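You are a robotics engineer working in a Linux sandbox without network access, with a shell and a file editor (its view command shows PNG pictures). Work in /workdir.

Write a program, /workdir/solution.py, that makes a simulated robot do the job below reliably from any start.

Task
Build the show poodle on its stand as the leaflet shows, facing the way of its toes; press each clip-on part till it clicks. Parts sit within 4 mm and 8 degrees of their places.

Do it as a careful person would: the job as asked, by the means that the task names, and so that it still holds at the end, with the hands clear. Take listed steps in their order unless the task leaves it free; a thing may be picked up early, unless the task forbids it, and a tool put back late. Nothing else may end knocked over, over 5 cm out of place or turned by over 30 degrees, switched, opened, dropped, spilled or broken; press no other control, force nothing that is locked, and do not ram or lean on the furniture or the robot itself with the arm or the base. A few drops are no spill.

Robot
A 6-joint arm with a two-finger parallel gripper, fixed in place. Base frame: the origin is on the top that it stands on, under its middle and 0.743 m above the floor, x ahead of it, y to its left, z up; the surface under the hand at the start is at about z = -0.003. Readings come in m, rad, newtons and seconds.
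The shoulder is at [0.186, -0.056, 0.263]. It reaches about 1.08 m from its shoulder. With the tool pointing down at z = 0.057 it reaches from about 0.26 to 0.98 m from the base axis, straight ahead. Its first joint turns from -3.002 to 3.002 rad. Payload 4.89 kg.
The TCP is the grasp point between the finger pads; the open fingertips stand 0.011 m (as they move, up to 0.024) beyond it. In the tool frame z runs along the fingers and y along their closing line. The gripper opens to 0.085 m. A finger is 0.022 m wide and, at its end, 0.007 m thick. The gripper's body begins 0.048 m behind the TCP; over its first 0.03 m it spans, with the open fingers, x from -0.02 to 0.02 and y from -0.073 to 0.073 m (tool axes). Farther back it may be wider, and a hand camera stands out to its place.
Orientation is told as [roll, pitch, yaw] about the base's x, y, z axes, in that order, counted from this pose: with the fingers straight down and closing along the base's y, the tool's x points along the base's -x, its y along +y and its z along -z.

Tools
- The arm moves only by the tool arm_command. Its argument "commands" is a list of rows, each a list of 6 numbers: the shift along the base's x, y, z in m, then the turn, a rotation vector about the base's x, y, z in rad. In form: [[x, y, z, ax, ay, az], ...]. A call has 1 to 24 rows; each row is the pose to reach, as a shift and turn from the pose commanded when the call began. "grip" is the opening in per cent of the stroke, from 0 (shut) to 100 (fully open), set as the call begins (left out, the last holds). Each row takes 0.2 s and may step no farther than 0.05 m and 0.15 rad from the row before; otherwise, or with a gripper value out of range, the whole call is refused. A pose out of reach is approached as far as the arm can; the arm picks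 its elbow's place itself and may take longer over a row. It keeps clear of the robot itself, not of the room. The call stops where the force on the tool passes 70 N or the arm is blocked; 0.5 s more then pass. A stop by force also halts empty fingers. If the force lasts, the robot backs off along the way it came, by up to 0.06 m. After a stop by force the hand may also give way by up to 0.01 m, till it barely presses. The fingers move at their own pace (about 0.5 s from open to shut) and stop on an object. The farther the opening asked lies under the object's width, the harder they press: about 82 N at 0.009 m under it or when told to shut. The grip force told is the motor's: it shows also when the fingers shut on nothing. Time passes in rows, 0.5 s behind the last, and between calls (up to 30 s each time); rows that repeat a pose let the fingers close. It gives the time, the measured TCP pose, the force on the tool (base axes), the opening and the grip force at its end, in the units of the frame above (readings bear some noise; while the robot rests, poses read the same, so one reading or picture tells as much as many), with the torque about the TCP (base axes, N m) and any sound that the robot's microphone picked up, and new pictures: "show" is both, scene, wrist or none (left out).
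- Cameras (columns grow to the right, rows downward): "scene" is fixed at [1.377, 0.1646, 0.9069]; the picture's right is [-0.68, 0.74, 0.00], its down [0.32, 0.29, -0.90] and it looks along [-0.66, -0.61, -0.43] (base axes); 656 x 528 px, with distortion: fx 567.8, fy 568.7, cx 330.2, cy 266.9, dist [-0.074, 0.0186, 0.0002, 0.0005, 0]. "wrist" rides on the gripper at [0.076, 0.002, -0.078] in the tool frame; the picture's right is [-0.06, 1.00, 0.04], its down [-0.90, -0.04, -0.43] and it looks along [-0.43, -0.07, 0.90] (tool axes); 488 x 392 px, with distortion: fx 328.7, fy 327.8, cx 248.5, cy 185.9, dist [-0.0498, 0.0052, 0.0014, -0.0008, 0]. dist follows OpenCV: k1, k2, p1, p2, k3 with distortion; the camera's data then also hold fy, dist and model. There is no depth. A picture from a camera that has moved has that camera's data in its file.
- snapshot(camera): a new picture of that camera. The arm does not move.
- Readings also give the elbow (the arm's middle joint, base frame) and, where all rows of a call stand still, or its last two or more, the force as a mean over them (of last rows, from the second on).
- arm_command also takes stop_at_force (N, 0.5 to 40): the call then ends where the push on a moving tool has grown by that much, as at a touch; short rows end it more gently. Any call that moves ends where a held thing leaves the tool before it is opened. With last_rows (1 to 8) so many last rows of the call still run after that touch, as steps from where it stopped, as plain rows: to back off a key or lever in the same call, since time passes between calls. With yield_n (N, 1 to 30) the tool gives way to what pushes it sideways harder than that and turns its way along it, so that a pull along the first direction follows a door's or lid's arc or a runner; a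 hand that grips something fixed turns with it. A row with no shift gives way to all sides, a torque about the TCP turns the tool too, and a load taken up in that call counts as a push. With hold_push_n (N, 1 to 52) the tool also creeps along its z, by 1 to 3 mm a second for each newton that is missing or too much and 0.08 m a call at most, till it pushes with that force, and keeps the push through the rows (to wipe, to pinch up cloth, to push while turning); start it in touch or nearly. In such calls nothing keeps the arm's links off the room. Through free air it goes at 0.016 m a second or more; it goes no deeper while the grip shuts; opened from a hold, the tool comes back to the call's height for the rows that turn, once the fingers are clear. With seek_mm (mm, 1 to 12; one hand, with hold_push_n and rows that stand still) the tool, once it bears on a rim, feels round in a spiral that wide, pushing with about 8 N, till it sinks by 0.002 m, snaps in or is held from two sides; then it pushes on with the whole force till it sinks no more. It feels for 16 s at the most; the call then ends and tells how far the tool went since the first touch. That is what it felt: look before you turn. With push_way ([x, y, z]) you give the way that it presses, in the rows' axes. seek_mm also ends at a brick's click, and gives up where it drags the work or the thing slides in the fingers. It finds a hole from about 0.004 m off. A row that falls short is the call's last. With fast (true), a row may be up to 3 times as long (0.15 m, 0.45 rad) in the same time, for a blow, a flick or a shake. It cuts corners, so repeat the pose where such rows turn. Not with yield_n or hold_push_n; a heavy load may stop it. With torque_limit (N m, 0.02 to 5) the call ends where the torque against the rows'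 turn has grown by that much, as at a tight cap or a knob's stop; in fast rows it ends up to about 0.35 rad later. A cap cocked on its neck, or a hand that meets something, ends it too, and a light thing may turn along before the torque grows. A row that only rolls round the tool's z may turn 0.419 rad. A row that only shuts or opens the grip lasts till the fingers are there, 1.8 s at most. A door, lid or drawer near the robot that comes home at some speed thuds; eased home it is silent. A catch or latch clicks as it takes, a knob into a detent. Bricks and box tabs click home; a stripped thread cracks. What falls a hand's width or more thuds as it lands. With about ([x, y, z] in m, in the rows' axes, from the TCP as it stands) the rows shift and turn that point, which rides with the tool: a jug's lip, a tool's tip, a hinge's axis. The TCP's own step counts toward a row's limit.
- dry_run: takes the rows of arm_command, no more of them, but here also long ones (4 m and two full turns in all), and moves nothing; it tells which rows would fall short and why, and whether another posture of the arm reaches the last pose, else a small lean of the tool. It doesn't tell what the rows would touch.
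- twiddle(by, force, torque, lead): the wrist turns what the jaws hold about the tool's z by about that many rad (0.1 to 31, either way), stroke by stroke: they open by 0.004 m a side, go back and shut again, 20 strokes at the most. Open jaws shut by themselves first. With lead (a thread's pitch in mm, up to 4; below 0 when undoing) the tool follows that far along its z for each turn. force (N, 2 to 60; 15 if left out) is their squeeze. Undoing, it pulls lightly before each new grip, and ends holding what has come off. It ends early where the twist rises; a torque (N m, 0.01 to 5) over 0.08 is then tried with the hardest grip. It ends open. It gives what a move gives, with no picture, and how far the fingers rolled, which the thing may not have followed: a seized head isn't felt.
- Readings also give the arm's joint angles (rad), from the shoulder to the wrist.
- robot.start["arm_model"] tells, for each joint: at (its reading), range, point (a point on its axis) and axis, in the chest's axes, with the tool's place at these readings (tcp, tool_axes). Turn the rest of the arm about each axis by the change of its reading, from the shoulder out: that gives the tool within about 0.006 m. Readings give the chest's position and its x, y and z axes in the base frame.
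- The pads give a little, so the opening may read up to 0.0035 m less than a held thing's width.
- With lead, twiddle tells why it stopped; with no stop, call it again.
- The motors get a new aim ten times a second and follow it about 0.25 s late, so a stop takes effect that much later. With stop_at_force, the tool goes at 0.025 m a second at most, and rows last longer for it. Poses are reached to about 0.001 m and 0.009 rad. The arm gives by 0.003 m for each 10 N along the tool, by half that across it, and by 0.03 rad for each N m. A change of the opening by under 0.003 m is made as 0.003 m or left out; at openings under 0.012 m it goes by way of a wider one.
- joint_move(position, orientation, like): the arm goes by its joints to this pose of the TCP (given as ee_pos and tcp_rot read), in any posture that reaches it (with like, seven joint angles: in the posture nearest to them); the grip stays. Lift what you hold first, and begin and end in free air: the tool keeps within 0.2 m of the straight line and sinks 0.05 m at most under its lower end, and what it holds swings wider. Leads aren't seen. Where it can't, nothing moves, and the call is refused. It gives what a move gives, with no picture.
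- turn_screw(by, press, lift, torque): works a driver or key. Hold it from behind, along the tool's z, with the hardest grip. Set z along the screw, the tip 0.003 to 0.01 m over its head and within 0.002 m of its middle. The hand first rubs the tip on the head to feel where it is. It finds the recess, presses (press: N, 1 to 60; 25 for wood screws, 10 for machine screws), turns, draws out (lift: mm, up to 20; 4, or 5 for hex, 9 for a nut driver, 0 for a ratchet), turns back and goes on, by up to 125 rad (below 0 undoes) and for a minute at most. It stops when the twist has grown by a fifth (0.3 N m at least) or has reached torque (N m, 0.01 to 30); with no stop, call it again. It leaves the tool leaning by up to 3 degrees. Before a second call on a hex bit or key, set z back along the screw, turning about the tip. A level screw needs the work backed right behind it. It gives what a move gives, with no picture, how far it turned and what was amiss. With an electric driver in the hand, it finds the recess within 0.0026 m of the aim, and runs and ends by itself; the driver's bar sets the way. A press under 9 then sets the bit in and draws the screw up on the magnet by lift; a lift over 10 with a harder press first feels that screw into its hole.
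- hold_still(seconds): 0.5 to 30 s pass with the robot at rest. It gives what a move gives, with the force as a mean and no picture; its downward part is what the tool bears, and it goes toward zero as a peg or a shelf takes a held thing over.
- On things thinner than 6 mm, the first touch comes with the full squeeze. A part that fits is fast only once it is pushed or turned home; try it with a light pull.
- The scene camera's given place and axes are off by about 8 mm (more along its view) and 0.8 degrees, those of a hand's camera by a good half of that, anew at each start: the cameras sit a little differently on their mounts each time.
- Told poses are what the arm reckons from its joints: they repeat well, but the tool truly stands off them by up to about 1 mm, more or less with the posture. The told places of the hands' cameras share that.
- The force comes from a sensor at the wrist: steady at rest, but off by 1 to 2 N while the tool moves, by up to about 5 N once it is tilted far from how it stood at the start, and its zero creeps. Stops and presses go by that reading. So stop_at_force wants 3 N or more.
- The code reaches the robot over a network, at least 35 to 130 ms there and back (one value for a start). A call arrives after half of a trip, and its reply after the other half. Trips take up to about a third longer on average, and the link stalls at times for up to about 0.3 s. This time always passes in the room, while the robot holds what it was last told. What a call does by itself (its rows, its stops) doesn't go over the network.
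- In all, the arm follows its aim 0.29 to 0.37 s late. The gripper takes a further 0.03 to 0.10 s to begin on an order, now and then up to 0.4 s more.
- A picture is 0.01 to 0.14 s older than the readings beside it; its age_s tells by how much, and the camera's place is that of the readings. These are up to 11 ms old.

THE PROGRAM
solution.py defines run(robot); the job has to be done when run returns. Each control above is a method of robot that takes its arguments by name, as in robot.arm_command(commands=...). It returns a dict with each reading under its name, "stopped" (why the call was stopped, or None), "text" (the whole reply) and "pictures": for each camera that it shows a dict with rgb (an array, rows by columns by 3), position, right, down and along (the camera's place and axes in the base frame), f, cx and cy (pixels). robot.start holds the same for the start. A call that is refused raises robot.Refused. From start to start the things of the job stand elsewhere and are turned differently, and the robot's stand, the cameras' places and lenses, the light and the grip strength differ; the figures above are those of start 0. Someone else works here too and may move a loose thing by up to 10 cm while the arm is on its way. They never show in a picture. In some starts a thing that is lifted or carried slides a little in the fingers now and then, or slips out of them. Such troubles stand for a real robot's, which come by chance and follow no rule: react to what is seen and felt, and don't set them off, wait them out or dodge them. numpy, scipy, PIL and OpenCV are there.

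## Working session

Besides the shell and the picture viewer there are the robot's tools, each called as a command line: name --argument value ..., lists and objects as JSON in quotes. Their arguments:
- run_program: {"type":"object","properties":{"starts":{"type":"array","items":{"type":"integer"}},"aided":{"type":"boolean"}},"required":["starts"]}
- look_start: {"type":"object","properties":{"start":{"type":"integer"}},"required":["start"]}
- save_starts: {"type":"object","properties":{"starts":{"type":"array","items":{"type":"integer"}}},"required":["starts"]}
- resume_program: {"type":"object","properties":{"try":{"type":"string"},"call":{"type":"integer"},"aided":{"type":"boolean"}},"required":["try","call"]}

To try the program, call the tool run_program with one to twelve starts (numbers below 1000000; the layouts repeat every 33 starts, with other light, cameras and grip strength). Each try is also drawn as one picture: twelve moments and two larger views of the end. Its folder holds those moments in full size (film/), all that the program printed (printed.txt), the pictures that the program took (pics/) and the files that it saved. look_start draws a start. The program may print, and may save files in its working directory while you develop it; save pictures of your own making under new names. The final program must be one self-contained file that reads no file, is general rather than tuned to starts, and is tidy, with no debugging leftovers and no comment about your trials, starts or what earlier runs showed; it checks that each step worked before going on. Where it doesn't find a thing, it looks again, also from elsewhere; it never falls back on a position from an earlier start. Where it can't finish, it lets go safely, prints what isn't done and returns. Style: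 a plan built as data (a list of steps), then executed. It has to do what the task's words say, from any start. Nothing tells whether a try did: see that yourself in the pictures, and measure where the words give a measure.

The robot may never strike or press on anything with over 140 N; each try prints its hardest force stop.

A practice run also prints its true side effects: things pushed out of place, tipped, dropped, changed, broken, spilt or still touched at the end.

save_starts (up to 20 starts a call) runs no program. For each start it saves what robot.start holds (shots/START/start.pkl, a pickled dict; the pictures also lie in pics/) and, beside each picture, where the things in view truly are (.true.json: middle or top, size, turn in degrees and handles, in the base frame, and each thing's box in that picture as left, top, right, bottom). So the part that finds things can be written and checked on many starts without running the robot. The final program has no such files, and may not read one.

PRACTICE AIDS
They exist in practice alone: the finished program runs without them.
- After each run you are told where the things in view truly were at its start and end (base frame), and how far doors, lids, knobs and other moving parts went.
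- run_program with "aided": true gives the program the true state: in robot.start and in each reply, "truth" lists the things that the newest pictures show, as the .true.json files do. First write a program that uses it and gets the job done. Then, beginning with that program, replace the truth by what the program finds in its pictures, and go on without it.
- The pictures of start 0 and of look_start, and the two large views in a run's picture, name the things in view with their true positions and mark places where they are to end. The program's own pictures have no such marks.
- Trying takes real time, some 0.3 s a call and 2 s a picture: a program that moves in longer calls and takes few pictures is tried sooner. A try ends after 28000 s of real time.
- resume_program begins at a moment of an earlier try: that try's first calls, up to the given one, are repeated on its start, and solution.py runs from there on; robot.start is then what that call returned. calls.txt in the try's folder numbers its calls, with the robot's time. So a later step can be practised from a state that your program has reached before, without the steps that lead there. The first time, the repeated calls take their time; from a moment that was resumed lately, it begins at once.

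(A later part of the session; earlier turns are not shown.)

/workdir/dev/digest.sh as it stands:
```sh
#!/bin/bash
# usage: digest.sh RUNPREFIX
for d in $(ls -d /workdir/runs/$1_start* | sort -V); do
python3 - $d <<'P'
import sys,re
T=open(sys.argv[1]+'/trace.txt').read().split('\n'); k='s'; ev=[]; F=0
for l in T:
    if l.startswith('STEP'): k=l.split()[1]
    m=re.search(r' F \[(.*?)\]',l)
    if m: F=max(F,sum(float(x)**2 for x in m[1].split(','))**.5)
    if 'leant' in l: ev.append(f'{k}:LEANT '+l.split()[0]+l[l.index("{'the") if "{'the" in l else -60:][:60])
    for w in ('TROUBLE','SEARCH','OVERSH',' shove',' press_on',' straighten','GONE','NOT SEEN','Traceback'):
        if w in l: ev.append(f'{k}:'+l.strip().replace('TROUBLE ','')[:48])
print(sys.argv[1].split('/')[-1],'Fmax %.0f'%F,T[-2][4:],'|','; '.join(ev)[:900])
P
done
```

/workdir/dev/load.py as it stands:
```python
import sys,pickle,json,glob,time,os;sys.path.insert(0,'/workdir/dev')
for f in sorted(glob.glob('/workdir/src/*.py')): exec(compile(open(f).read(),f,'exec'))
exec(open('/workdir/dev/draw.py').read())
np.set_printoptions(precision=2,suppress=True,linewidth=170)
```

run_program --starts '[2,3,4,6,7,20,24,25,26,27,30,32]' --aided true

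```text
start 2: the program ran to its end; ended at 1700 s after 1045 calls; force stops 0; side effects: none; picture: runs/031_start2/film.png
truly, at the start (base frame, m): poodle stand middle [0.591, -0.36, 0.034], turned -40.0 degrees; ankle cuff middle [0.671, -0.555, 0.015], turned -168.0 degrees; ankle cuff middle [0.691, -0.601, 0.015], turned -48.0 degrees; ankle cuff middle [0.64, -0.598, 0.015], turned 175.0 degrees; ankle cuff middle [0.723, -0.472, 0.015], turned 95.0 degrees; poodle body middle [0.834, -0.649, 0.057], turned -4.0 degrees; poodle neck middle [0.421, -0.149, 0.022], turned 54.0 degrees; mane ring middle [0.515, 0.016, 0.011], turned 0.0 degrees; model collar middle [0.616, -0.026, 0.006], turned -66.0 degrees; foreleg middle [0.56, -0.581, 0.01], turned 86.0 degrees; foreleg middle [0.495, -0.652, 0.002], turned 48.0 degrees; hind leg middle [0.542, -0.731, 0.011], turned -171.0 degrees; hind leg middle [0.559, -0.636, 0.014], turned 28.0 degrees; poodle head middle [0.504, -0.12, 0.027], turned -157.0 degrees; poodle ear middle [0.266, -0.141, 0.004], turned 155.0 degrees; poodle ear middle [0.455, -0.049, 0.02], turned -17.0 degrees
truly, at the end (base frame, m): poodle stand middle [0.591, -0.36, 0.034], turned -40.0 degrees; ankle cuff middle [0.559, -0.308, 0.04], turned 147.0 degrees; ankle cuff middle [0.646, -0.383, 0.04], turned -46.0 degrees; ankle cuff middle [0.534, -0.337, 0.04], turned -113.0 degrees; ankle cuff middle [0.623, -0.412, 0.04], turned 134.0 degrees; poodle body middle [0.592, -0.361, 0.18], turned -40.0 degrees; poodle neck middle [0.637, -0.399, 0.202], turned 15.0 degrees; mane ring middle [0.638, -0.4, 0.191], turned -106.0 degrees; model collar middle [0.637, -0.399, 0.209], turned -110.0 degrees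; foreleg middle [0.622, -0.412, 0.094], turned 47.0 degrees; foreleg middle [0.647, -0.384, 0.094], turned 19.0 degrees; hind leg middle [0.534, -0.337, 0.094], turned 63.0 degrees; hind leg middle [0.559, -0.309, 0.094], turned 44.0 degrees; poodle head middle [0.65, -0.411, 0.251], turned -40.0 degrees; poodle ear middle [0.613, -0.429, 0.247], turned 176.0 degrees; poodle ear middle [0.661, -0.371, 0.248], turned 63.0 degrees
The poodle is built, and every clip-on part has clicked.

start 3: the program ran to its end; ended at 2256 s after 1378 calls; force stops 0; side effects: none; picture: runs/031_start3/film.png
truly, at the start (base frame, m): poodle stand middle [0.473, -0.457, 0.037], turned 102.0 degrees; ankle cuff middle [0.626, -0.78, 0.018], turned -14.0 degrees; ankle cuff middle [0.62, -0.831, 0.018], turned 124.0 degrees; ankle cuff middle [0.562, -0.813, 0.018], turned -30.0 degrees; ankle cuff middle [0.551, -0.628, 0.018], turned 92.0 degrees; poodle body middle [0.711, -0.622, 0.059], turned 158.0 degrees; poodle neck middle [0.426, -0.187, 0.025], turned -138.0 degrees; mane ring middle [0.381, -0.087, 0.015], turned 7.0 degrees; model collar middle [0.446, -0.268, 0.009], turned 176.0 degrees; foreleg middle [0.451, -0.85, 0.01], turned -15.0 degrees; foreleg middle [0.49, -0.742, 0.014], turned -71.0 degrees; hind leg middle [0.421, -0.787, 0.009], turned -81.0 degrees; hind leg middle [0.419, -0.589, 0.009], turned 103.0 degrees; poodle head middle [0.516, -0.163, 0.03], turned 160.0 degrees; poodle ear middle [0.301, -0.112, 0.007], turned 113.0 degrees; poodle ear middle [0.399, -0.153, 0.016], turned 67.0 degrees
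truly, at the end (base frame, m): poodle stand middle [0.473, -0.457, 0.037], turned 102.0 degrees; ankle cuff middle [0.442, -0.405, 0.043], turned -107.0 degrees; ankle cuff middle [0.479, -0.397, 0.043], turned 46.0 degrees; ankle cuff middle [0.503, -0.508, 0.043], turned -114.0 degrees; ankle cuff middle [0.467, -0.516, 0.043], turned 2.0 degrees; poodle body middle [0.472, -0.455, 0.18], turned 103.0 degrees; mane ring middle [0.461, -0.399, 0.191], turned 23.0 degrees; model collar middle [0.46, -0.398, 0.208], turned 138.0 degrees; foreleg middle [0.479, -0.398, 0.096], turned -137.0 degrees; foreleg middle [0.443, -0.406, 0.096], turned -142.0 degrees; hind leg middle [0.503, -0.508, 0.096], turned 76.0 degrees; hind leg middle [0.467, -0.516, 0.096], turned -3.0 degrees; poodle head middle [0.456, -0.382, 0.249], turned 103.0 degrees; poodle ear middle [0.424, -0.406, 0.246], turned -32.0 degrees; poodle ear middle [0.496, -0.39, 0.246], turned -123.0 degrees; topknot middle [0.46, -0.398, 0.279], turned -124.0 degrees
The poodle is built, and every clip-on part has clicked.

start 4: the program ran to its end; ended at 1939 s after 1193 calls; force stops 0; side effects: none; picture: runs/031_start4/film.png
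truly, at the start (base frame, m): poodle stand middle [0.498, -0.367, 0.036], turned 94.0 degrees; ankle cuff middle [0.705, -0.742, 0.012], turned 118.0 degrees; ankle cuff middle [0.607, -0.548, 0.017], turned 5.0 degrees; ankle cuff middle [0.581, -0.596, 0.017], turned -86.0 degrees; ankle cuff middle [0.473, -0.11, 0.017], turned -63.0 degrees; poodle body middle [0.737, -0.635, 0.058], turned 10.0 degrees; poodle neck middle [0.398, -0.109, 0.024], turned -110.0 degrees; mane ring middle [0.408, -0.027, 0.014], turned 152.0 degrees; model collar middle [0.537, -0.011, 0.009], turned -40.0 degrees; foreleg middle [0.559, -0.667, 0.013], turned 121.0 degrees; foreleg middle [0.372, -0.657, 0.005], turned 116.0 degrees; hind leg middle [0.362, -0.748, 0.009], turned -52.0 degrees; hind leg middle [0.534, -0.73, 0.017], turned 8.0 degrees; poodle head middle [0.561, -0.101, 0.029], turned -31.0 degrees; poodle ear middle [0.339, -0.06, 0.007], turned -98.0 degrees; poodle ear middle [0.471, -0.21, 0.015], turned 17.0 degrees
truly, at the end (base frame, m): poodle stand middle [0.498, -0.367, 0.036], turned 94.0 degrees; ankle cuff middle [0.513, -0.31, 0.042], turned 131.0 degrees; ankle cuff middle [0.52, -0.42, 0.042], turned 74.0 degrees; ankle cuff middle [0.476, -0.312, 0.042], turned -89.0 degrees; ankle cuff middle [0.484, -0.424, 0.042], turned 163.0 degrees; poodle body middle [0.498, -0.365, 0.177], turned 94.0 degrees; poodle neck middle [0.493, -0.308, 0.197], turned -123.0 degrees; mane ring middle [0.493, -0.308, 0.187], turned -172.0 degrees; model collar middle [0.493, -0.308, 0.204], turned -46.0 degrees; foreleg middle [0.513, -0.31, 0.093], turned -143.0 degrees; foreleg middle [0.476, -0.313, 0.093], turned -166.0 degrees; hind leg middle [0.484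, -0.423, 0.093], turned -105.0 degrees; hind leg middle [0.52, -0.421, 0.093], turned 10.0 degrees; poodle head middle [0.493, -0.292, 0.244], turned 93.0 degrees; poodle ear middle [0.457, -0.31, 0.241], turned 169.0 degrees; poodle ear middle [0.53, -0.307, 0.241], turned -173.0 degrees
The poodle is built, and every clip-on part has clicked.

start 6: the program ran to its end; ended at 1885 s after 1156 calls; force stops 0; side effects: none; picture: runs/031_start6/film.png
truly, at the start (base frame, m): poodle stand middle [0.521, -0.393, 0.031], turned -78.0 degrees; ankle cuff middle [0.623, -0.743, 0.013], turned -34.0 degrees; ankle cuff middle [0.584, -0.66, 0.013], turned -152.0 degrees; ankle cuff middle [0.421, -0.081, 0.013], turned 12.0 degrees; ankle cuff middle [0.672, -0.779, 0.006], turned 14.0 degrees; poodle body middle [0.664, -0.624, 0.055], turned 83.0 degrees; poodle neck middle [0.583, -0.093, 0.02], turned 34.0 degrees; mane ring middle [0.562, -0.003, 0.01], turned -145.0 degrees; model collar middle [0.614, -0.031, 0.005], turned 36.0 degrees; foreleg middle [0.475, -0.603, 0.009], turned 15.0 degrees; foreleg middle [0.449, -0.698, 0.002], turned 140.0 degrees; hind leg middle [0.526, -0.679, 0.013], turned -61.0 degrees; hind leg middle [0.515, -0.579, 0.017], turned 15.0 degrees; poodle head middle [0.501, -0.119, 0.024], turned -4.0 degrees; poodle ear middle [0.318, -0.126, 0.003], turned 18.0 degrees; poodle ear middle [0.434, -0.187, 0.011], turned -11.0 degrees
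truly, at the end (base frame, m): poodle stand middle [0.521, -0.393, 0.031], turned -78.0 degrees; ankle cuff middle [0.55, -0.442, 0.036], turned 103.0 degrees; ankle cuff middle [0.493, -0.345, 0.036], turned -179.0 degrees; ankle cuff middle [0.527, -0.338, 0.036], turned -78.0 degrees; ankle cuff middle [0.516, -0.449, 0.036], turned -80.0 degrees; poodle body middle [0.522, -0.394, 0.165], turned -78.0 degrees; mane ring middle [0.533, -0.447, 0.175], turned -145.0 degrees; model collar middle [0.533, -0.447, 0.191], turned 19.0 degrees; foreleg middle [0.55, -0.441, 0.086], turned 35.0 degrees; foreleg middle [0.516, -0.449, 0.086], turned 57.0 degrees; hind leg middle [0.493, -0.345, 0.086], turned 87.0 degrees; hind leg middle [0.527, -0.338, 0.086], turned -119.0 degrees; poodle head middle [0.537, -0.462, 0.23], turned -77.0 degrees; poodle ear middle [0.567, -0.439, 0.227], turned -70.0 degrees; poodle ear middle [0.5, -0.455, 0.227], turned -30.0 degrees; topknot middle [0.533, -0.447, 0.257], turned -169.0 degrees
The poodle is built, and every clip-on part has clicked.

start 7: the program ran to its end; ended at 1866 s after 1171 calls; force stops 0; side effects: none; picture: runs/031_start7/film.png
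truly, at the start (base frame, m): poodle stand middle [0.5, -0.442, 0.036], turned -154.0 degrees; ankle cuff middle [0.512, -0.843, 0.017], turned 150.0 degrees; ankle cuff middle [0.358, -0.206, 0.017], turned -57.0 degrees; ankle cuff middle [0.526, -0.654, 0.017], turned 38.0 degrees; poodle body middle [0.634, -0.7, 0.062], turned -68.0 degrees; poodle neck middle [0.637, -0.13, 0.016], turned 179.0 degrees; mane ring middle [0.557, -0.128, 0.014], turned -60.0 degrees; model collar middle [0.602, -0.238, 0.008], turned -132.0 degrees; foreleg middle [0.456, -0.7, 0.013], turned -57.0 degrees; foreleg middle [0.43, -0.736, 0.013], turned -56.0 degrees; hind leg middle [0.354, -0.787, 0.009], turned 171.0 degrees; hind leg middle [0.303, -0.874, 0.009], turned 133.0 degrees; poodle head middle [0.502, -0.29, 0.029], turned -147.0 degrees; poodle ear middle [0.23, -0.193, 0.006], turned -125.0 degrees; poodle ear middle [0.378, -0.285, 0.022], turned 170.0 degrees; topknot middle [0.442, -0.108, 0.017], turned 147.0 degrees
truly, at the end (base frame, m): poodle stand middle [0.5, -0.441, 0.036], turned -154.0 degrees; ankle cuff middle [0.441, -0.449, 0.042], turned 127.0 degrees; ankle cuff middle [0.559, -0.432, 0.042], turned -154.0 degrees; ankle cuff middle [0.543, -0.399, 0.042], turned 17.0 degrees; poodle body middle [0.498, -0.442, 0.18], turned -154.0 degrees; poodle neck middle [0.446, -0.468, 0.201], turned 90.0 degrees; mane ring middle [0.446, -0.467, 0.191], turned -15.0 degrees; model collar middle [0.446, -0.467, 0.208], turned -149.0 degrees; foreleg middle [0.457, -0.483, 0.095], turned -73.0 degrees; foreleg middle [0.441, -0.45, 0.095], turned -84.0 degrees; hind leg middle [0.559, -0.432, 0.095], turned -158.0 degrees; hind leg middle [0.542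, -0.399, 0.095], turned 15.0 degrees; poodle head middle [0.431, -0.475, 0.249], turned -154.0 degrees; poodle ear middle [0.429, -0.434, 0.246], turned -98.0 degrees; poodle ear middle [0.462, -0.5, 0.246], turned -89.0 degrees; topknot middle [0.446, -0.467, 0.279], turned 107.0 degrees
The poodle is built, and every clip-on part has clicked.

start 20: the program ran to its end; ended at 1623 s after 1312 calls; force stops 0; side effects: none; picture: runs/031_start20/film.png
truly, at the start (base frame, m): poodle stand middle [0.253, -0.53, 0.039], turned 80.0 degrees; ankle cuff middle [0.199, -0.824, 0.02], turned 73.0 degrees; ankle cuff middle [0.247, -0.954, 0.012], turned 33.0 degrees; ankle cuff middle [0.291, -0.375, 0.02], turned -68.0 degrees; ankle cuff middle [0.292, -0.691, 0.02], turned -14.0 degrees; poodle body middle [0.367, -0.814, 0.065], turned 107.0 degrees; poodle neck middle [0.305, -0.268, 0.028], turned 66.0 degrees; mane ring middle [0.292, -0.21, 0.017], turned -62.0 degrees; model collar middle [0.271, -0.309, 0.012], turned 157.0 degrees; foreleg middle [0.156, -0.676, 0.016], turned 169.0 degrees; foreleg middle [-0.021, -0.822, 0.008], turned -105.0 degrees; hind leg middle [0.123, -0.869, 0.02], turned 144.0 degrees; hind leg middle [0.181, -0.753, 0.02], turned -136.0 degrees; poodle head middle [0.388, -0.276, 0.032], turned -52.0 degrees; poodle ear middle [0.06, -0.269, 0.01], turned 139.0 degrees; poodle ear middle [0.408, -0.198, 0.018], turned -117.0 degrees
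truly, at the end (base frame, m): poodle stand middle [0.253, -0.53, 0.039], turned 80.0 degrees; ankle cuff middle [0.245, -0.47, 0.045], turned 23.0 degrees; ankle cuff middle [0.281, -0.477, 0.045], turned -67.0 degrees; ankle cuff middle [0.225, -0.582, 0.045], turned -124.0 degrees; ankle cuff middle [0.261, -0.588, 0.045], turned -95.0 degrees; poodle body middle [0.253, -0.528, 0.183], turned 80.0 degrees; mane ring middle [0.264, -0.472, 0.193], turned -41.0 degrees; model collar middle [0.263, -0.47, 0.21], turned 147.0 degrees; foreleg middle [0.281, -0.477, 0.098], turned -114.0 degrees; foreleg middle [0.245, -0.471, 0.098], turned 14.0 degrees; hind leg middle [0.261, -0.589, 0.098], turned 109.0 degrees; hind leg middle [0.225, -0.582, 0.098], turned 36.0 degrees; poodle head middle [0.266, -0.454, 0.252], turned 80.0 degrees; poodle ear middle [0.06, -0.269, 0.01], turned 139.0 degrees; poodle ear middle [0.411, -0.2, 0.018], turned -45.0 degrees; topknot middle [0.482, -0.307, 0.012], turned 72.0 degrees
Not done: ear: there is no way to take it; still to be fitted: ear, ear, topknot, tail, pompom

start 24: the program ran to its end; ended at 1698 s after 1103 calls; force stops 0; side effects: none; picture: runs/031_start24/film.png
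truly, at the start (base frame, m): poodle stand middle [0.621, -0.134, 0.028], turned 4.0 degrees; ankle cuff middle [0.811, -0.417, 0.011], turned 50.0 degrees; ankle cuff middle [0.855, -0.354, 0.011], turned -56.0 degrees; ankle cuff middle [0.782, -0.329, 0.011], turned 74.0 degrees; ankle cuff middle [0.753, -0.276, 0.011], turned 173.0 degrees; poodle body middle [0.891, -0.273, 0.052], turned 116.0 degrees; poodle neck middle [0.475, -0.015, 0.018], turned -63.0 degrees; mane ring middle [0.541, 0.229, 0.009], turned 91.0 degrees; model collar middle [0.584, 0.127, 0.004], turned 107.0 degrees; foreleg middle [0.728, -0.484, 0.0], turned 17.0 degrees; foreleg middle [0.666, -0.27, 0.0], turned -15.0 degrees; hind leg middle [0.758, -0.395, 0.011], turned 24.0 degrees; hind leg middle [0.654, -0.436, 0.004], turned -101.0 degrees; poodle head middle [0.479, 0.081, 0.022], turned 142.0 degrees; poodle ear middle [0.361, -0.005, 0.002], turned 172.0 degrees; poodle ear middle [0.434, 0.029, 0.016], turned -19.0 degrees
truly, at the end (base frame, m): poodle stand middle [0.62, -0.134, 0.028], turned 4.0 degrees; ankle cuff middle [0.67, -0.113, 0.034], turned 67.0 degrees; ankle cuff middle [0.672, -0.147, 0.034], turned 4.0 degrees; ankle cuff middle [0.571, -0.154, 0.034], turned -16.0 degrees; ankle cuff middle [0.568, -0.121, 0.034], turned 143.0 degrees; poodle body middle [0.621, -0.134, 0.159], turned 4.0 degrees; mane ring middle [0.674, -0.13, 0.168], turned 21.0 degrees; model collar middle [0.673, -0.13, 0.184], turned 65.0 degrees; foreleg middle [0.673, -0.147, 0.082], turned -171.0 degrees; foreleg middle [0.67, -0.113, 0.082], turned 32.0 degrees; hind leg middle [0.571, -0.154, 0.082], turned -121.0 degrees; hind leg middle [0.568, -0.121, 0.082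], turned -76.0 degrees; poodle head middle [0.689, -0.129, 0.221], turned 4.0 degrees; poodle ear middle [0.676, -0.163, 0.218], turned -163.0 degrees; poodle ear middle [0.671, -0.096, 0.218], turned -65.0 degrees; topknot middle [0.674, -0.13, 0.248], turned 67.0 degrees
The poodle is built, and every clip-on part has clicked.

start 25: the program ran to its end; ended at 2051 s after 1310 calls; force stops 0; side effects: none; picture: runs/031_start25/film.png
truly, at the start (base frame, m): poodle stand middle [0.506, -0.432, 0.038], turned 101.0 degrees; ankle cuff middle [0.71, -0.717, 0.019], turned 122.0 degrees; ankle cuff middle [0.528, -0.779, 0.019], turned -178.0 degrees; ankle cuff middle [0.531, -0.045, 0.019], turned 51.0 degrees; ankle cuff middle [0.67, -0.6, 0.019], turned -164.0 degrees; poodle body middle [0.641, -0.821, 0.061], turned -83.0 degrees; poodle neck middle [0.616, -0.059, 0.018], turned 176.0 degrees; mane ring middle [0.368, -0.068, 0.016], turned -164.0 degrees; model collar middle [0.423, -0.182, 0.01], turned -94.0 degrees; foreleg middle [0.463, -0.728, 0.017], turned 63.0 degrees; foreleg middle [0.482, -0.592, 0.016], turned -58.0 degrees; hind leg middle [0.409, -0.714, 0.01], turned 158.0 degrees; hind leg middle [0.416, -0.851, 0.01], turned 178.0 degrees; poodle head middle [0.549, -0.185, 0.031], turned -48.0 degrees; poodle ear middle [0.273, -0.211, 0.008], turned -70.0 degrees; poodle ear middle [0.514, -0.237, 0.024], turned 66.0 degrees
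truly, at the end (base frame, m): poodle stand middle [0.504, -0.431, 0.038], turned 101.0 degrees; ankle cuff middle [0.511, -0.37, 0.044], turned -46.0 degrees; ankle cuff middle [0.474, -0.377, 0.044], turned 159.0 degrees; ankle cuff middle [0.497, -0.491, 0.044], turned -21.0 degrees; ankle cuff middle [0.533, -0.483, 0.044], turned -128.0 degrees; poodle body middle [0.504, -0.428, 0.185], turned 101.0 degrees; poodle neck middle [0.492, -0.371, 0.207], turned 61.0 degrees; mane ring middle [0.492, -0.371, 0.196], turned -131.0 degrees; model collar middle [0.491, -0.37, 0.213], turned -77.0 degrees; foreleg middle [0.511, -0.37, 0.098], turned -26.0 degrees; foreleg middle [0.474, -0.378, 0.098], turned 0.0 degrees; hind leg middle [0.534, -0.484, 0.098], turned -101.0 degrees; hind leg middle [0.497, -0.491, 0.098], turned -4.0 degrees; poodle head middle [0.488, -0.353, 0.256], turned 101.0 degrees; poodle ear middle [0.529, -0.363, 0.252], turned 26.0 degrees; poodle ear middle [0.455, -0.377, 0.252], turned -27.0 degrees
The poodle is built, and every clip-on part has clicked.

start 26: the program ran to its end; ended at 1994 s after 1248 calls; force stops 0; side effects: none; picture: runs/031_start26/film.png
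truly, at the start (base frame, m): poodle stand middle [0.566, -0.378, 0.032], turned -13.0 degrees; ankle cuff middle [0.66, -0.695, 0.013], turned 94.0 degrees; ankle cuff middle [0.534, -0.191, 0.013], turned -9.0 degrees; ankle cuff middle [0.565, -0.59, 0.013], turned -141.0 degrees; ankle cuff middle [0.643, -0.578, 0.013], turned -133.0 degrees; poodle body middle [0.722, -0.617, 0.057], turned 93.0 degrees; poodle neck middle [0.443, -0.101, 0.02], turned -119.0 degrees; mane ring middle [0.435, -0.006, 0.01], turned -119.0 degrees; model collar middle [0.496, 0.023, 0.004], turned -59.0 degrees; foreleg middle [0.316, -0.672, 0.0], turned 170.0 degrees; foreleg middle [0.471, -0.675, 0.006], turned -144.0 degrees; hind leg middle [0.408, -0.629, 0.004], turned -130.0 degrees; hind leg middle [0.54, -0.755, 0.014], turned 175.0 degrees; poodle head middle [0.569, -0.062, 0.025], turned -12.0 degrees; poodle ear middle [0.292, -0.133, 0.002], turned -175.0 degrees; poodle ear middle [0.617, -0.142, 0.01], turned 170.0 degrees
truly, at the end (base frame, m): poodle stand middle [0.566, -0.377, 0.032], turned -13.0 degrees; ankle cuff middle [0.616, -0.407, 0.037], turned 154.0 degrees; ankle cuff middle [0.515, -0.347, 0.037], turned -18.0 degrees; ankle cuff middle [0.506, -0.382, 0.037], turned 161.0 degrees; ankle cuff middle [0.624, -0.372, 0.037], turned -58.0 degrees; poodle body middle [0.567, -0.377, 0.175], turned -13.0 degrees; mane ring middle [0.624, -0.391, 0.186], turned -119.0 degrees; foreleg middle [0.625, -0.372, 0.09], turned 90.0 degrees; foreleg middle [0.616, -0.408, 0.09], turned -42.0 degrees; hind leg middle [0.515, -0.346, 0.09], turned 78.0 degrees; hind leg middle [0.506, -0.382, 0.09], turned 123.0 degrees; poodle head middle [0.639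, -0.394, 0.244], turned -14.0 degrees; poodle ear middle [0.632, -0.354, 0.241], turned 17.0 degrees; poodle ear middle [0.614, -0.426, 0.24], turned 180.0 degrees; topknot middle [0.623, -0.39, 0.273], turned 153.0 degrees; poodle tail middle [0.497, -0.361, 0.198], turned -58.0 degrees
The poodle is built, and every clip-on part has clicked.

start 27: the program ran to its end; ended at 2214 s after 1391 calls; force stops 0; side effects: none; picture: runs/031_start27/film.png
truly, at the start (base frame, m): poodle stand middle [0.637, 0.013, 0.033], turned -63.0 degrees; ankle cuff middle [0.917, -0.065, 0.014], turned 57.0 degrees; ankle cuff middle [0.745, -0.131, 0.014], turned 178.0 degrees; ankle cuff middle [0.84, -0.27, 0.014], turned -85.0 degrees; ankle cuff middle [0.887, -0.021, 0.014], turned -145.0 degrees; poodle body middle [1.004, -0.199, 0.055], turned -2.0 degrees; poodle neck middle [0.41, 0.171, 0.021], turned 42.0 degrees; mane ring middle [0.406, 0.285, 0.011], turned -134.0 degrees; model collar middle [0.556, 0.287, 0.005], turned 176.0 degrees; foreleg middle [0.762, -0.249, 0.009], turned -170.0 degrees; foreleg middle [0.782, -0.203, 0.009], turned -138.0 degrees; hind leg middle [0.797, -0.323, 0.013], turned 58.0 degrees; hind leg middle [0.676, -0.3, 0.005], turned 80.0 degrees; poodle head middle [0.503, 0.228, 0.026], turned 122.0 degrees; poodle ear middle [0.336, 0.141, 0.003], turned -50.0 degrees; poodle ear middle [0.448, 0.123, 0.019], turned -155.0 degrees
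truly, at the end (base frame, m): poodle stand middle [0.637, 0.013, 0.033], turned -63.0 degrees; ankle cuff middle [0.646, -0.047, 0.039], turned 29.0 degrees; ankle cuff middle [0.627, 0.073, 0.039], turned -157.0 degrees; ankle cuff middle [0.594, 0.056, 0.039], turned -7.0 degrees; ankle cuff middle [0.68, -0.03, 0.039], turned -114.0 degrees; poodle body middle [0.637, 0.012, 0.178], turned -64.0 degrees; poodle neck middle [0.664, -0.04, 0.2], turned 103.0 degrees; mane ring middle [0.664, -0.04, 0.189], turned -134.0 degrees; model collar middle [0.662, -0.04, 0.207], turned 153.0 degrees; foreleg middle [0.646, -0.047, 0.092], turned 72.0 degrees; foreleg middle [0.679, -0.03, 0.092], turned 15.0 degrees; hind leg middle [0.594, 0.056, 0.092], turned 6.0 degrees; hind leg middle [0.628, 0.073, 0.092], turned 106.0 degrees; poodle head middle [0.672, -0.056, 0.248], turned -61.0 degrees; poodle ear middle [0.631, -0.059, 0.245], turned 132.0 degrees; poodle ear middle [0.696, -0.023, 0.245], turned 10.0 degrees
The poodle is built, and every clip-on part has clicked.

start 30: the program ran to its end; ended at 1033 s after 607 calls; force stops 0; side effects: none; picture: runs/031_start30/film.png
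truly, at the start (base frame, m): poodle stand middle [0.633, -0.057, 0.032], turned -123.0 degrees; ankle cuff middle [0.959, -0.393, 0.008], turned 130.0 degrees; ankle cuff middle [0.895, -0.368, 0.015], turned -113.0 degrees; ankle cuff middle [0.869, -0.467, 0.008], turned 77.0 degrees; ankle cuff middle [0.738, -0.304, 0.015], turned -43.0 degrees; poodle body middle [0.879, -0.253, 0.056], turned -51.0 degrees; poodle neck middle [0.434, 0.169, 0.022], turned 66.0 degrees; mane ring middle [0.501, 0.206, 0.012], turned -134.0 degrees; model collar middle [0.6, 0.187, 0.0], turned 21.0 degrees; foreleg middle [0.771, -0.373, 0.012], turned -34.0 degrees; foreleg middle [0.639, -0.432, 0.004], turned 15.0 degrees; hind leg middle [0.823, -0.44, 0.037], turned 56.0 degrees; hind leg middle [0.689, -0.451, 0.008], turned 44.0 degrees; poodle head middle [0.479, 0.052, 0.026], turned 18.0 degrees; poodle ear middle [0.336, -0.023, 0.006], turned 158.0 degrees; poodle ear middle [0.408, 0.112, 0.013], turned -3.0 degrees
truly, at the end (base frame, m): poodle stand middle [0.632, -0.056, 0.032], turned -122.0 degrees; ankle cuff middle [0.619, -0.109, 0.038], turned -102.0 degrees; ankle cuff middle [0.591, -0.091, 0.038], turned 175.0 degrees; ankle cuff middle [0.645, -0.004, 0.038], turned 70.0 degrees; ankle cuff middle [0.673, -0.022, 0.038], turned -39.0 degrees; poodle body middle [0.558, -0.15, 0.015], turned 168.0 degrees; poodle neck middle [0.434, 0.169, 0.022], turned 66.0 degrees; mane ring middle [0.501, 0.206, 0.012], turned -134.0 degrees; model collar middle [0.6, 0.187, 0.0], turned 21.0 degrees; foreleg middle [0.619, -0.109, 0.086], turned 72.0 degrees; foreleg middle [0.59, -0.091, 0.086], turned 139.0 degrees; hind leg middle [0.674, -0.022,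 0.086], turned 18.0 degrees; hind leg middle [0.645, -0.004, 0.086], turned 126.0 degrees; poodle head middle [0.479, 0.052, 0.026], turned 18.0 degrees; poodle ear middle [0.336, -0.023, 0.006], turned 158.0 degrees; poodle ear middle [0.408, 0.112, 0.013], turned -3.0 degrees
Not done: body: there is no place to put it down; still to be fitted: body, neck, mane ring, collar, head, ear, ear, topknot, tail, pompom

start 32: the program ran to its end; ended at 1944 s after 1108 calls; force stops 0; side effects: none; picture: runs/031_start32/film.png
truly, at the start (base frame, m): poodle stand middle [0.44, -0.539, 0.041], turned 93.0 degrees; ankle cuff middle [0.356, -0.191, 0.022], turned -174.0 degrees; ankle cuff middle [0.525, -0.748, 0.022], turned -1.0 degrees; ankle cuff middle [0.414, -0.769, 0.022], turned -162.0 degrees; ankle cuff middle [0.397, -0.719, 0.022], turned 86.0 degrees; poodle body middle [0.513, -0.911, 0.064], turned -15.0 degrees; poodle neck middle [0.392, -0.149, 0.029], turned -55.0 degrees; mane ring middle [0.563, -0.178, 0.019], turned -66.0 degrees; model collar middle [0.629, -0.296, 0.004], turned -130.0 degrees; foreleg middle [0.309, -0.817, 0.017], turned -85.0 degrees; foreleg middle [0.148, -0.859, 0.009], turned -80.0 degrees; hind leg middle [0.172, -0.796, 0.013], turned 14.0 degrees; hind leg middle [0.34, -0.754, 0.021], turned -150.0 degrees; poodle head middle [0.444, -0.287, 0.034], turned 118.0 degrees; poodle ear middle [0.373, -0.418, 0.01], turned -88.0 degrees; poodle ear middle [0.504, -0.319, 0.019], turned 105.0 degrees
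truly, at the end (base frame, m): poodle stand middle [0.44, -0.539, 0.041], turned 93.0 degrees; ankle cuff middle [0.424, -0.598, 0.047], turned 154.0 degrees; ankle cuff middle [0.455, -0.48, 0.047], turned -39.0 degrees; ankle cuff middle [0.417, -0.482, 0.047], turned -161.0 degrees; ankle cuff middle [0.462, -0.596, 0.047], turned 47.0 degrees; poodle body middle [0.44, -0.537, 0.189], turned 94.0 degrees; poodle neck middle [0.436, -0.478, 0.21], turned -120.0 degrees; mane ring middle [0.436, -0.478, 0.2], turned -129.0 degrees; model collar middle [0.436, -0.478, 0.217], turned -129.0 degrees; foreleg middle [0.455, -0.48, 0.101], turned 29.0 degrees; foreleg middle [0.417, -0.482, 0.101], turned 3.0 degrees; hind leg middle [0.424, -0.598, 0.101], turned 119.0 degrees; hind leg middle [0.462, -0.596, 0.101], turned 86.0 degrees; poodle head middle [0.435, -0.46, 0.26], turned 94.0 degrees; poodle ear middle [0.474, -0.474, 0.256], turned 105.0 degrees; poodle ear middle [0.398, -0.48, 0.256], turned 168.0 degrees
The poodle is built, and every clip-on part has clicked.
```

```bash
cd /workdir && dev/digest.sh 031
```

```text
031_start2 Fmax 36 call 1045 t 1700 cpu 262 | 
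031_start3 Fmax 34 call 1378 t 2256 cpu 368 | 5:it slid in the fingers; 5:the hind leg slipped out of the fingers; 5:SEARCH hind leg [ 653.7 -448.4  104.1] 1; 6:the foreleg slipped out of the fingers; 6:SEARCH foreleg [ 561.1 -652.6  121.7] 1; 13:the ear slipped out of the fingers; 13:SEARCH ear [ 393.3 -180.9   82.2] 1; 14:it slid in the fingers
031_start4 Fmax 20 call 1193 t 1939 cpu 317 | 6:it has moved
031_start6 Fmax 26 call 1156 t 1885 cpu 284 | 
031_start7 Fmax 39 call 1171 t 1866 cpu 292 | 0:measure ankle cuff [ 357.3 -206.4   17.1] moved ; 0:SEARCH ankle cuff [ 357.3 -206.4   17.1] 1; 17:SEARCH pompom [ 512.8 -478.3   -6. ] 15
031_start20 Fmax 51 call 1312 t 1623 cpu 286 | 0:measure ankle cuff [ 291.1 -375.2   20.5] moved ; 0:SEARCH ankle cuff [ 291.1 -375.2   20.5] 1; 4:press_on; 5:press_on; 13:shove; 13:there is no way to take it; 13:shove; 13:there is no way to take it; 13:shove; 13:there is no way to take it; 13:shove; 13:there is no way to take it; 13:shove; 13:there is no way to take it; 13:shove; 13:there is no way to take it; 13:shove; 13:there is no way to take it; 13:shove; 13:there is no way to take it; 13:shove; 13:there is no way to take it; 13:shove; 13:there is no way to take it; 13:shove; 13:there is no way to take it; 13:shove; 13:there is no way to take it; 13:shove; 13:there is no way to take it; 13:shove; 13:there is no way to take it; 13:shove; 13:there is no way to take it; 13:ear: there is no way to take it
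031_start24 Fmax 36 call 1103 t 1698 cpu 266 | 
031_start25 Fmax 38 call 1310 t 2051 cpu 326 | 4:the fingers did not get hold of it; 8:it slid in the fingers; 8:the stand has moved; 8:the stand has moved
031_start26 Fmax 36 call 1248 t 1994 cpu 311 | 4:it slid in the fingers; 7:the foreleg slipped out of the fingers; 7:SEARCH foreleg [ 574.2 -575.6   61.5] 1; 15:the topknot slipped out of the fingers; 15:SEARCH topknot [582.   37.2 291.8] 1
031_start27 Fmax 52 call 1391 t 2214 cpu 401 | 3:the ankle cuff slipped out of the fingers; 3:SEARCH ankle cuff [754.7 -63.2 111.7] 1; 4:press_on; 5:it slid in the fingers; 5:press_on; 9:measure neck [410.5 171.1  20.1] moved [0. 0. 0.; 9:SEARCH neck [410.5 171.1  20.1] 1; 14:the fingers did not get hold of it; 16:the fingers did not get hold of it; 16:it slid in the fingers; 18:straighten_head; 18:straighten_head
031_start30 Fmax 28 call 607 t 1033 cpu 210 | 0:measure ankle cuff [ 737.9 -303.7   15.5] moved ; 0:SEARCH ankle cuff [ 737.9 -303.7   15.5] 1; 8:the stand has moved; 8:it slid in the fingers; 8:there is no place to put it down; 8:there is no place to put it down; 8:there is no place to put it down; 8:there is no place to put it down; 8:there is no place to put it down; 8:there is no place to put it down; 8:there is no place to put it down; 8:there is no place to put it down; 8:there is no place to put it down; 8:there is no place to put it down; 8:there is no place to put it down; 8:there is no place to put it down; 8:there is no place to put it down; 8:body: there is no place to put it down; 8:there is no place to put it down
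031_start32 Fmax 43 call 1108 t 1944 cpu 319 | s:OVERSHADOWED ear
```

```bash
cd /workdir && grep -n -A150 "^STEP 8" runs/031_start30/trace.txt | cut -c1-200 | head -170
```

```text
633:STEP 8 body call 538 t 872 cpu 150
634-  #540 t876 12 [ 257.3 -194.    31.5]  -> [ 881.2 -254.9  185.9] F [-0.4, 0.5, -0.1] gap 85.3/0 
635-  #541 pic look
636-  #543 t881 21 [-63.3  29.7   0. ]  -> [ 818.3 -224.6  185.7] F [-0.1, 0.1, -0.5] gap 85.3/0 
637-  #544 t882 2 [  0.    0.  -17.8]  -> [ 818.6 -225.   168.5] F [0.1, 0.2, -0.8] gap 85.3/0 
638-  #545 pic look
639- measure body [ 878.2 -252.5   56.3] moved [0.5 0.2 0.3] tilt 0 err [-0.8  0.5  0.3] truetilt 0 like 0.81 views 2
640-  #547 t886 3 [0. 0. 0.] {'grip': 75.6} -> [ 818.6 -225.1  168.5] F [-0.1, 0.3, -0.4] gap 64.5/0 
641-  #548 t889 14 [ 59.2 -26.9 -63. ]  -> [ 877.2 -252.   104.9] F [-0.2, -0.2, 0.7] gap 64.5/0 
642-  #549 pic pick
643- grasp w48.1 o64.3 m7.9 tilt0 slant0 0
644-  #550 t894 16 [  0.8   0.  -56.7] {'stop_at_force': 6} -> [ 877.7 -252.1   49.1] F [-0.5, 0.5, 0.6] gap 64.5/0 
645-  #551 t895 2 [ 0.3  0.1 -0.9]  -> [ 879.  -252.1   48. ] F [-0.2, 0.7, 1.1] gap 64.5/0 
646-  #552 t896 2 [-1.   0.1  0.2]  -> [ 877.7 -251.7   47.9] F [0.1, 0.3, 0.7] gap 64.5/0 
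647-  #553 t898 3 [0. 0. 0.] {'grip': 43.6} -> [ 877.8 -251.8   48.3] F [0.2, 0.5, 1.3] gap 48.1/91 
648-  gap 48.1/91 True
649-  #554 t899 4 [ 0.  0. 16.]  -> [ 877.7 -251.9   63.6] F [0.2, 0.4, -2.1] gap 48.1/91 
650-  #555 t900 3 [ 0.  0. 20.]  -> [ 877.7 -251.7   84.2] F [0.3, 0.1, -2.5] gap 48.1/90 
651-  #556 pic check_load
652- load d [0.1 0.1 0.3] base d [-0.6  0.1  0.3] rot [-0.  -0.8  0. ] slant 0.6 agree 0.73 err [ 0.4  0.6 -0.4] truetilt 0
653- fit
654-  #558 t906 20 [-245.9  195.6   98.3]  -> [631.4 -56.  182.1] F [-0.1, -0.2, -1.9] gap 48.1/91 
655-  #559 pic check_load
656- load d [-0.2  0.3  0. ] base d [-0.5  0.2  0. ] rot [ 0.1 -0.3 -0. ] slant 1.0 agree 0.67 err [ 0.1 -0.3 -0.6] truetilt 1
657- model d [0. 0. 0.] yaw 0.00 agree 0.34 False err [-0.3 -0.4  2.3] truetilt 0
658-  #560 t909 6 [ 0.  0. 40.]  -> [631.7 -56.2 222.4] F [-0.7, -0.1, -2.2] gap 48.1/91 
659-  #562 t912 6 [16.  31.8 90.5]  -> [647.5 -24.2 313. ] F [0.0, 0.6, -3.1] gap 48.1/91 
660-  #563 pic look
661-  #565 t917 20 [-178.9  -29.7  -56.2]  -> [468.7 -54.1 256.4] F [-0.5, 1.0, -3.7] gap 48.1/90 
662-  #566 pic look
663-  #568 t922 21 [ 223.1 -154.     0.4]  -> [ 691.4 -208.1  256.1] F [0.3, 1.2, -1.6] gap 48.1/91 
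664-  #569 pic look
665-  #571 t926 12 [-62.3 115.9  56.8]  -> [629.6 -92.3 313.6] F [0.3, -0.8, -2.0] gap 48.1/91 
666-  #572 pic look
667- TROUBLE the stand has moved
668- set_down
669-  #574 t937 21 [-28.1 -85.4 -18.4]  -> [ 601.3 -177.6  294.8] F [1.6, -1.5, -0.1] gap 48.1/91 
670-  #575 t942 21 [  -2.7  -64.2 -156.6]  -> [ 598.3 -242.2  139. ] F [2.7, -1.5, 0.1] gap 48.1/91 
671-  #576 t943 2 [  0.   -0.  -27.8]  -> [ 598.6 -242.2  110.4] F [2.4, -2.4, 0.5] gap 48.1/90 
672-  #577 pic set_down
673- load d [ 0.1 -0.2 -0.3] base d [-0.7 -0.2 -0.3] rot [ 0.  -0.9  0. ] slant 1.9 agree 0.74 err [ 0.2  0.4 -0.4] truetilt 74
674-  #578 t945 7 [  0.   -0.  -20.8] {'stop_at_force': 5} -> [ 598.2 -242.1   90.3] F [2.5, -1.9, 0.1] gap 48.1/91 
675-  #579 t948 8 [ 0.4 -0.1 -6.2] {'stop_at_force': 3} -> [ 599.1 -241.9   83.9] F [3.0, -1.6, 0.5] gap 48.1/91 
676- let_go
677-  #580 t949 3 [0. 0. 0.] {'grip': 68.4} -> [ 599.1 -241.8   84. ] F [2.5, -1.7, 2.5] gap 58.5/0 
678-  #581 t951 6 [42.4 17.4 14.3]  -> [ 640.8 -224.6   98.2] F [2.7, -1.7, 2.3] gap 58.5/0 
679-  #583 t956 19 [ 24.6 -42.3 101.1]  -> [ 666.3 -267.1  199.3] F [-0.1, -0.2, 1.6] gap 58.5/0 
680-  #584 t958 3 [0. 0. 0.] {'grip': 100.0} -> [ 666.3 -267.1  199.2] F [0.2, -0.1, 1.6] gap 85.3/0 
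681-  #585 pic look
682-  #587 t963 21 [-28.1  63.7  -7.6]  -> [ 638.2 -203.3  191.3] F [0.6, -1.8, 0.5] gap 85.3/0 
683-  #588 t965 5 [-30.   29.8   7.7]  -> [ 608.1 -173.7  199.5] F [0.4, -1.2, 0.6] gap 85.3/0 
684-  #589 pic look
685-  #591 t972 20 [-36.6 -77.1  12.6]  -> [ 571.3 -250.1  212.2] F [-0.2, 0.7, -0.6] gap 85.3/0 
686-  #592 pic look
687- measure body [ 557.  -150.1   15.3] moved [-48.6  89.3 -71.8] tilt 103 err [0.  0.9 0.3] truetilt 103 like 0.67 views 3
688-  #594 t978 3 [0. 0. 0.] {'grip': 71.9} -> [ 571.4 -250.   212.1] F [0.1, 1.0, -0.7] gap 61.1/0 
689-  #595 t981 11 [  -5.8   64.  -124.8]  -> [ 565.8 -186.9   87.1] F [-0.4, 0.3, 1.1] gap 61.1/0 
690-  #596 pic pick
691- grasp w43.9 o61.1 m-15.0 tilt17 slant114 2
692-  #597 t985 16 [ -9.4  14.1 -54.5] {'stop_at_force': 6} -> [ 556.2 -172.    32.4] F [0.1, 1.2, 0.8] gap 61.1/0 
693-  #598 t986 2 [ 0.2 -0.8  0.2]  -> [ 556.  -173.1   32.4] F [0.0, 0.8, 1.0] gap 61.1/1 
694-  #599 t988 3 [0. 0. 0.] {'grip': 38.7} -> [ 556.  -173.2   32.5] F [0.6, 0.6, 1.3] gap 42.1/97 
695-  gap 42.1/97 True
696-  #600 t990 4 [ 0.  0. 16.]  -> [ 556.4 -173.    48.9] F [0.3, 0.5, -1.6] gap 42.1/96 
697-  #601 t991 3 [ 0.  0. 20.]  -> [ 556.2 -172.6   68.7] F [-0.2, 0.8, -2.1] gap 42.1/97 
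698-  #602 pic check_load
699- load d [-0.4  0.3  4.8] base d [0.7 2.6 0.4] rot [ 5.3 -0.6  1.1] slant 118.8 agree 0.40 err [ 0.2  1.  -4.2] truetilt 103
700-  #603 t993 2 [0. 0. 0.]  -> [ 556.2 -172.6   68.7] F [0.4, 0.7, -2.0] gap 42.1/96 
701- TROUBLE it slid in the fingers
702- set_down
703- TROUBLE there is no place to put it down
704- set_down
705- TROUBLE there is no place to put it down
706- set_down
707- TROUBLE there is no place to put it down
708- set_down
709- TROUBLE there is no place to put it down
710- set_down
711- TROUBLE there is no place to put it down
712- set_down
713- TROUBLE there is no place to put it down
714- set_down
715- TROUBLE there is no place to put it down
716- set_down
717- TROUBLE there is no place to put it down
718- set_down
719- TROUBLE there is no place to put it down
720- set_down
721- TROUBLE there is no place to put it down
722- set_down
723- TROUBLE there is no place to put it down
724- set_down
725- TROUBLE there is no place to put it down
726- set_down
727- TROUBLE there is no place to put it down
728- TROUBLE body: there is no place to put it down
729- set_down
730- TROUBLE there is no place to put it down
731-  #604 t1026 15 [  0.    0.  -68.7] {'stop_at_force': 5} -> [ 556.9 -173.    32.8] F [0.3, -0.1, -1.8] gap 42.1/95 {'stopped': 'row 10force'}
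732- let_go
733-  #605 t1027 3 [0. 0. 0.] {'grip': 73.1} -> [ 556.8 -172.9   32.8] F [0.3, 0.2, 0.7] gap 62.4/0 
734-  #606 t1029 6 [  8.  -11.1  46. ]  -> [ 564.5 -184.1   79.1] F [-0.4, 0.9, -0.1] gap 62.4/0 
735-  #607 t1033 12 [ -0.   -0.  360.9]  -> [ 563.9 -184.5  439.9] F [0.3, -0.1, 0.2] gap 62.4/0 
736-END call 607 t 1033 cpu 210
```

save_starts --starts '[35,100,1001]'

```text
shots/35: start.pkl, pics/000_scene.true.json, pics/000_wrist.true.json
start 100: the simulator could not run this start; take another
shots/1001: start.pkl, pics/000_scene.true.json, pics/000_wrist.true.json
```

```bash
cd /workdir && cat dev/show.py | head -70; cat dev/hooks.py; grep -h "^ model d" runs/029_start*/trace.txt runs/031_start*/trace.txt | awk '{for(i=1;i<=NF;i++) if($i=="agree") print $(i+1)}' | sort -n | awk '{a[NR]=$1} END{print NR, a[1],a[2],a[3],a[4],a[5],a[6],a[7],a[8],a[10],a[20],a[40],a[int(NR/2)]}'
```

```text
# usage: show.py RUN out.png  spec...   spec: N (call number: whole picture with all outlines) or Nc (crop on the thing fitted after it)
exec(open('/workdir/dev/load.py').read())
KINDS={k.name:k for k in list(globals().values()) if isinstance(k,Kind)}
def undump(d): return Thing(KINDS[d[0]],Pose(d[1],d[2]),d[3])
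def getrun(run,only=None):
    pics,fits=pickle.load(open(f'/workdir/runs/{run}/log.pkl','rb')); s=pickle.load(open(f'/workdir/runs/{run}/state0.pkl','rb')) if os.path.exists(f'/workdir/runs/{run}/state0.pkl') else pickle.load(open(sorted(glob.glob(f'/workdir/runs/{run}/state*.pkl'))[0],'rb'))
    cam=Camera(); cam.correction,cam.white=Pose(*s['cam'][:2]),s['cam'][2]
    V={}
    for p in pics:
        if p['cam']!='wrist' or (only is not None and p['n'] not in only): continue
        v=View(p['pic'],cam); r=p['reading']; v.tool=Pose(r['ee_pos'],Rotation.from_euler('xyz',r['tcp_rot']).as_matrix()@TOOL_DOWN); v.add_screen(fingers(v.tool,min(r['finger_gap'],STROKE))); v.truth=p['truth']; v.who=p['who']; v.n=p['n']; V[p['n']]=v
    return V,fits
class Fake:
    Refused=Exception
    def __init__(s,start): s.start=start
    def snapshot(s,**k): return s.start
    def dry_run(s,**k): return {}
def getstate(run,k):
    s=pickle.load(open(f'/workdir/runs/{run}/state{k}.pkl','rb')); b=Builder(Fake(s['start'])); b.arm.reading=s['reading']; b.arm.mount=Pose(*s['mount'])
    r = b.room; r.bench, r.scale, r.pegs = s['bench'], s['scale'], s['pegs']
    for p, R, h in s['mats']:
        m = Mat.__new__(Mat); m.pose, m.half = Pose(p, R), h; r.mats.append(m)
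    r.leaflet = Thing(Kind('leaflet', [Piece(s['leaf'][0] / MM, 'steel')]), Pose(*s['leaf'][1:]))
    r.built, r.loose = [undump(d) for d in s['built']], [undump(d) for d in s['loose']]
    b.arm.camera.correction, b.arm.camera.white = Pose(*s['cam'][:2]), s['cam'][2]
    return b
def whole(v,things,pegs=(),k=1.5):
    im=cv2.resize((255*(v.rgb.clip(0,255)/255)**.8)[...,::-1].astype(np.uint8),None,fx=k,fy=k,interpolation=cv2.INTER_CUBIC)
    f=lambda p:tuple(int(round(x*16)) for x in (p+.5)*k-.5)
    for t in things:
        if t.shows_in(v):
            for p in v.project(t.world(outline(t,v,things,4)[0])): cv2.circle(im,f(p),10,(255,60,0),-1,16,4)
    if len(pegs):
        P=v.project(pegs)
        for p in P[v.holds(P)]: cv2.circle(im,f(p),10,(0,0,255),-1,16,4)
    cv2.putText(im,str(v.n),(3,14),0,.5,(0,255,255)); return im
if __name__=='__main__':
    V,fits=getrun(sys.argv[1],[int(a.rstrip('cr')) for a in sys.argv[3:]]); ims=[]
    for a in sys.argv[3:]:
        n=int(a.rstrip('cr')); f=next((f for f in fits if f[0]>=n and f[1]!='survey'),fits[-1]); t=undump(f[2]); o=[undump(d) for d in f[3]]
        ims.append(crop(t,V[n],o,label=f'{n} {f[1]} {t.kind.name}') if a[-1]=='c' else whole(V[n],[] if a[-1]=='r' else [t]+o))
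    cols=4 if ims[0].shape[1]==320 else 2
    h=max(i.shape[0] for i in ims);w=max(i.shape[1] for i in ims);cols=min(cols,len(ims));M=np.zeros((h*-(-len(ims)//cols),w*cols,3),np.uint8)
    for j,i in enumerate(ims): M[j//cols*h:j//cols*h+i.shape[0],j%cols*w:j%cols*w+i.shape[1]]=i
    cv2.imwrite(sys.argv[2],M)
def holding(run,k,n):
    "builder in the state of step k, holding the load measured at call n"
    pics,fits=pickle.load(open(f'/workdir/runs/{run}/log.pkl','rb')); b=getstate(run,k); arm=b.arm
    f=[f for f in fits if f[1]=='load' and f[0]>=n][0]; arm.reading=[p for p in pics if p['n']==f[0]][0]['reading']
    t=undump(f[2]); arm.load=t.at(arm.pose.inverse()@t.pose); b.room.loose=[undump(d) for d in f[3]][len(b.room.built):]
    return b
def tour(run):
    pics,fits=pickle.load(open(f'/workdir/runs/{run}/log.pkl','rb')); cam=Camera(); V=[]; T={}
    for p in pics:
        if p['who'][-2]=='from_above':
            v=View(p['pic'],cam); r=p['reading']; v.tool=Pose(r['ee_pos'],Rotation.from_euler('xyz',r['tcp_rot']).as_matrix()@TOOL_DOWN); v.add_screen(fingers(v.tool,.085)); v.n=p["n"]; V.append(v)
            for u in p['truth'] or []: T[u['name']]=u
    return V,T
def _survey(self, c, r, w):
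    a = self.arm; st = self.room.built[0]
    L('SURVEY scale %.4f bench %.1f' % (self.room.scale, self.room.bench * 1e3), 'corr', a.camera.correction.p * 1e3, np.degrees(rotvec_of(a.camera.correction.R)).round(2).tolist(), len(self.room.loose), 'parts', len(self.room.pegs), 'pegs')
    for t in self.room.things: L('   s', t.kind.name, t.centre * 1e3, 'tilt %.0f' % tilt(t), terr(t)); note('survey', t)
wrap(Lookout, 'survey', None, _survey)
def _measure(self, c, r, t):
    L(' measure', t.kind.name, t.centre * 1e3, 'moved', (t.centre - c) * 1e3, 'tilt %.0f' % tilt(t), terr(t), 'like %.2f views %d' % (likeness(t, r, self.room.things), len(r)) if r else 'GONE'); note('measure', t)
wrap(Lookout, 'measure', lambda self, t: t.centre, _measure)
def _load(self, c, r, v, *a, **k):
    t = self.arm.load
    L(' load d', (t.centre - c.centre) * 1e3, 'base d', (t.pose.p - c.pose.p) * 1e3, 'rot', np.degrees(rotvec_of(t.pose.R @ c.pose.R.T)), 'slant %.1f' % np.degrees(angle_between(t.axis, -EZ)), 'agree %.2f' % agreement(self.arm.held, [v]), terr(self.arm.held)); note('load', self.arm.held)
wrap(Lookout, 'measure_load', lambda self, v, *a, **k: self.arm.load.at(self.arm.load.pose), _load)
def _model(self, c, r, v, o=()):
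    t = self.room.built[0]
    L(' model d', (t.pose.p - c.p) * 1e3, 'yaw %.2f' % np.degrees(rotvec_of(t.pose.R @ c.R.T))[2], 'agree %.2f' % agreement(Group(self.room.built), v, o), r, terr(t), *(("headyaw %.1f" % np.degrees(bearing(self.room.head[0].pose.R[:, 0])), [u["yaw"] for u in self.arm.robot.truth if "head" in u["name"]]) if self.room.head else ())); note('model', t)
wrap(Lookout, 'measure_model', lambda self, *a: self.room.built[0].pose, _model)
def _seated(self, c, r, t, step):
    P = [self.room.seat(step)]
    L(' seated', t.kind.name, 'd', (t.pose.p - P[0].p) * 1e3, 'rot', np.degrees(rotvec_of(t.pose.R @ P[0].R.T)), terr(t), '' if r else 'NOT SEEN'); note('seated', t)
wrap(Lookout, 'measure_seated', None, _seated)
wrap(Builder, 'close_on', lambda self, t, g, goal: L(' grasp w%.1f o%.1f m%.1f tilt%.0f slant%.0f' % (g.width * 1e3, g.opening * 1e3, g.merit, np.degrees(angle_between(g.tool.R[:, 2], -EZ)), np.degrees(angle_between(g.tool.R[:, 2], -t.axis))), g.stages), lambda self, c, r, *a: L('  gap %.1f/%.0f' % (self.arm.gap * 1e3, self.arm.reading['grasp_force']), r))
_g = grasps
def grasps(t, arm, *a):
    t0 = time.process_time(); r = _g(t, arm, *a)
    if len(r) < 10: L(' GRASPS', len(r))
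    return r
for _n in ('set_down', 'fit', 'let_go', 'recover', 'thread', 'press_on', 'straighten_head', 'shove'): wrap(Builder, _n, lambda self, *a, _n=_n, **k: L(' ' + _n))
wrap(Lookout, 'search', lambda self, *a: L(' SEARCH', a[0].name, a[1][0] * 1e3, len(a[1])))
wrap(Builder, 'overshadowed', None, lambda self, c, r, s: L(' OVERSHADOWED', r.kind.name) if r else None)
wrap(Builder, 'tool_for', None, lambda self, c, r, s: L(' home', r.p * 1e3))
_ti = Trouble.__init__
def _tr(self, *a): Exception.__init__(self, *a); L(' TROUBLE', *a)
Trouble.__init__ = _tr
1286 0.00 0.00 0.34 0.51 0.57 0.60 0.61 0.64 0.66 0.72 0.75 0.88
```

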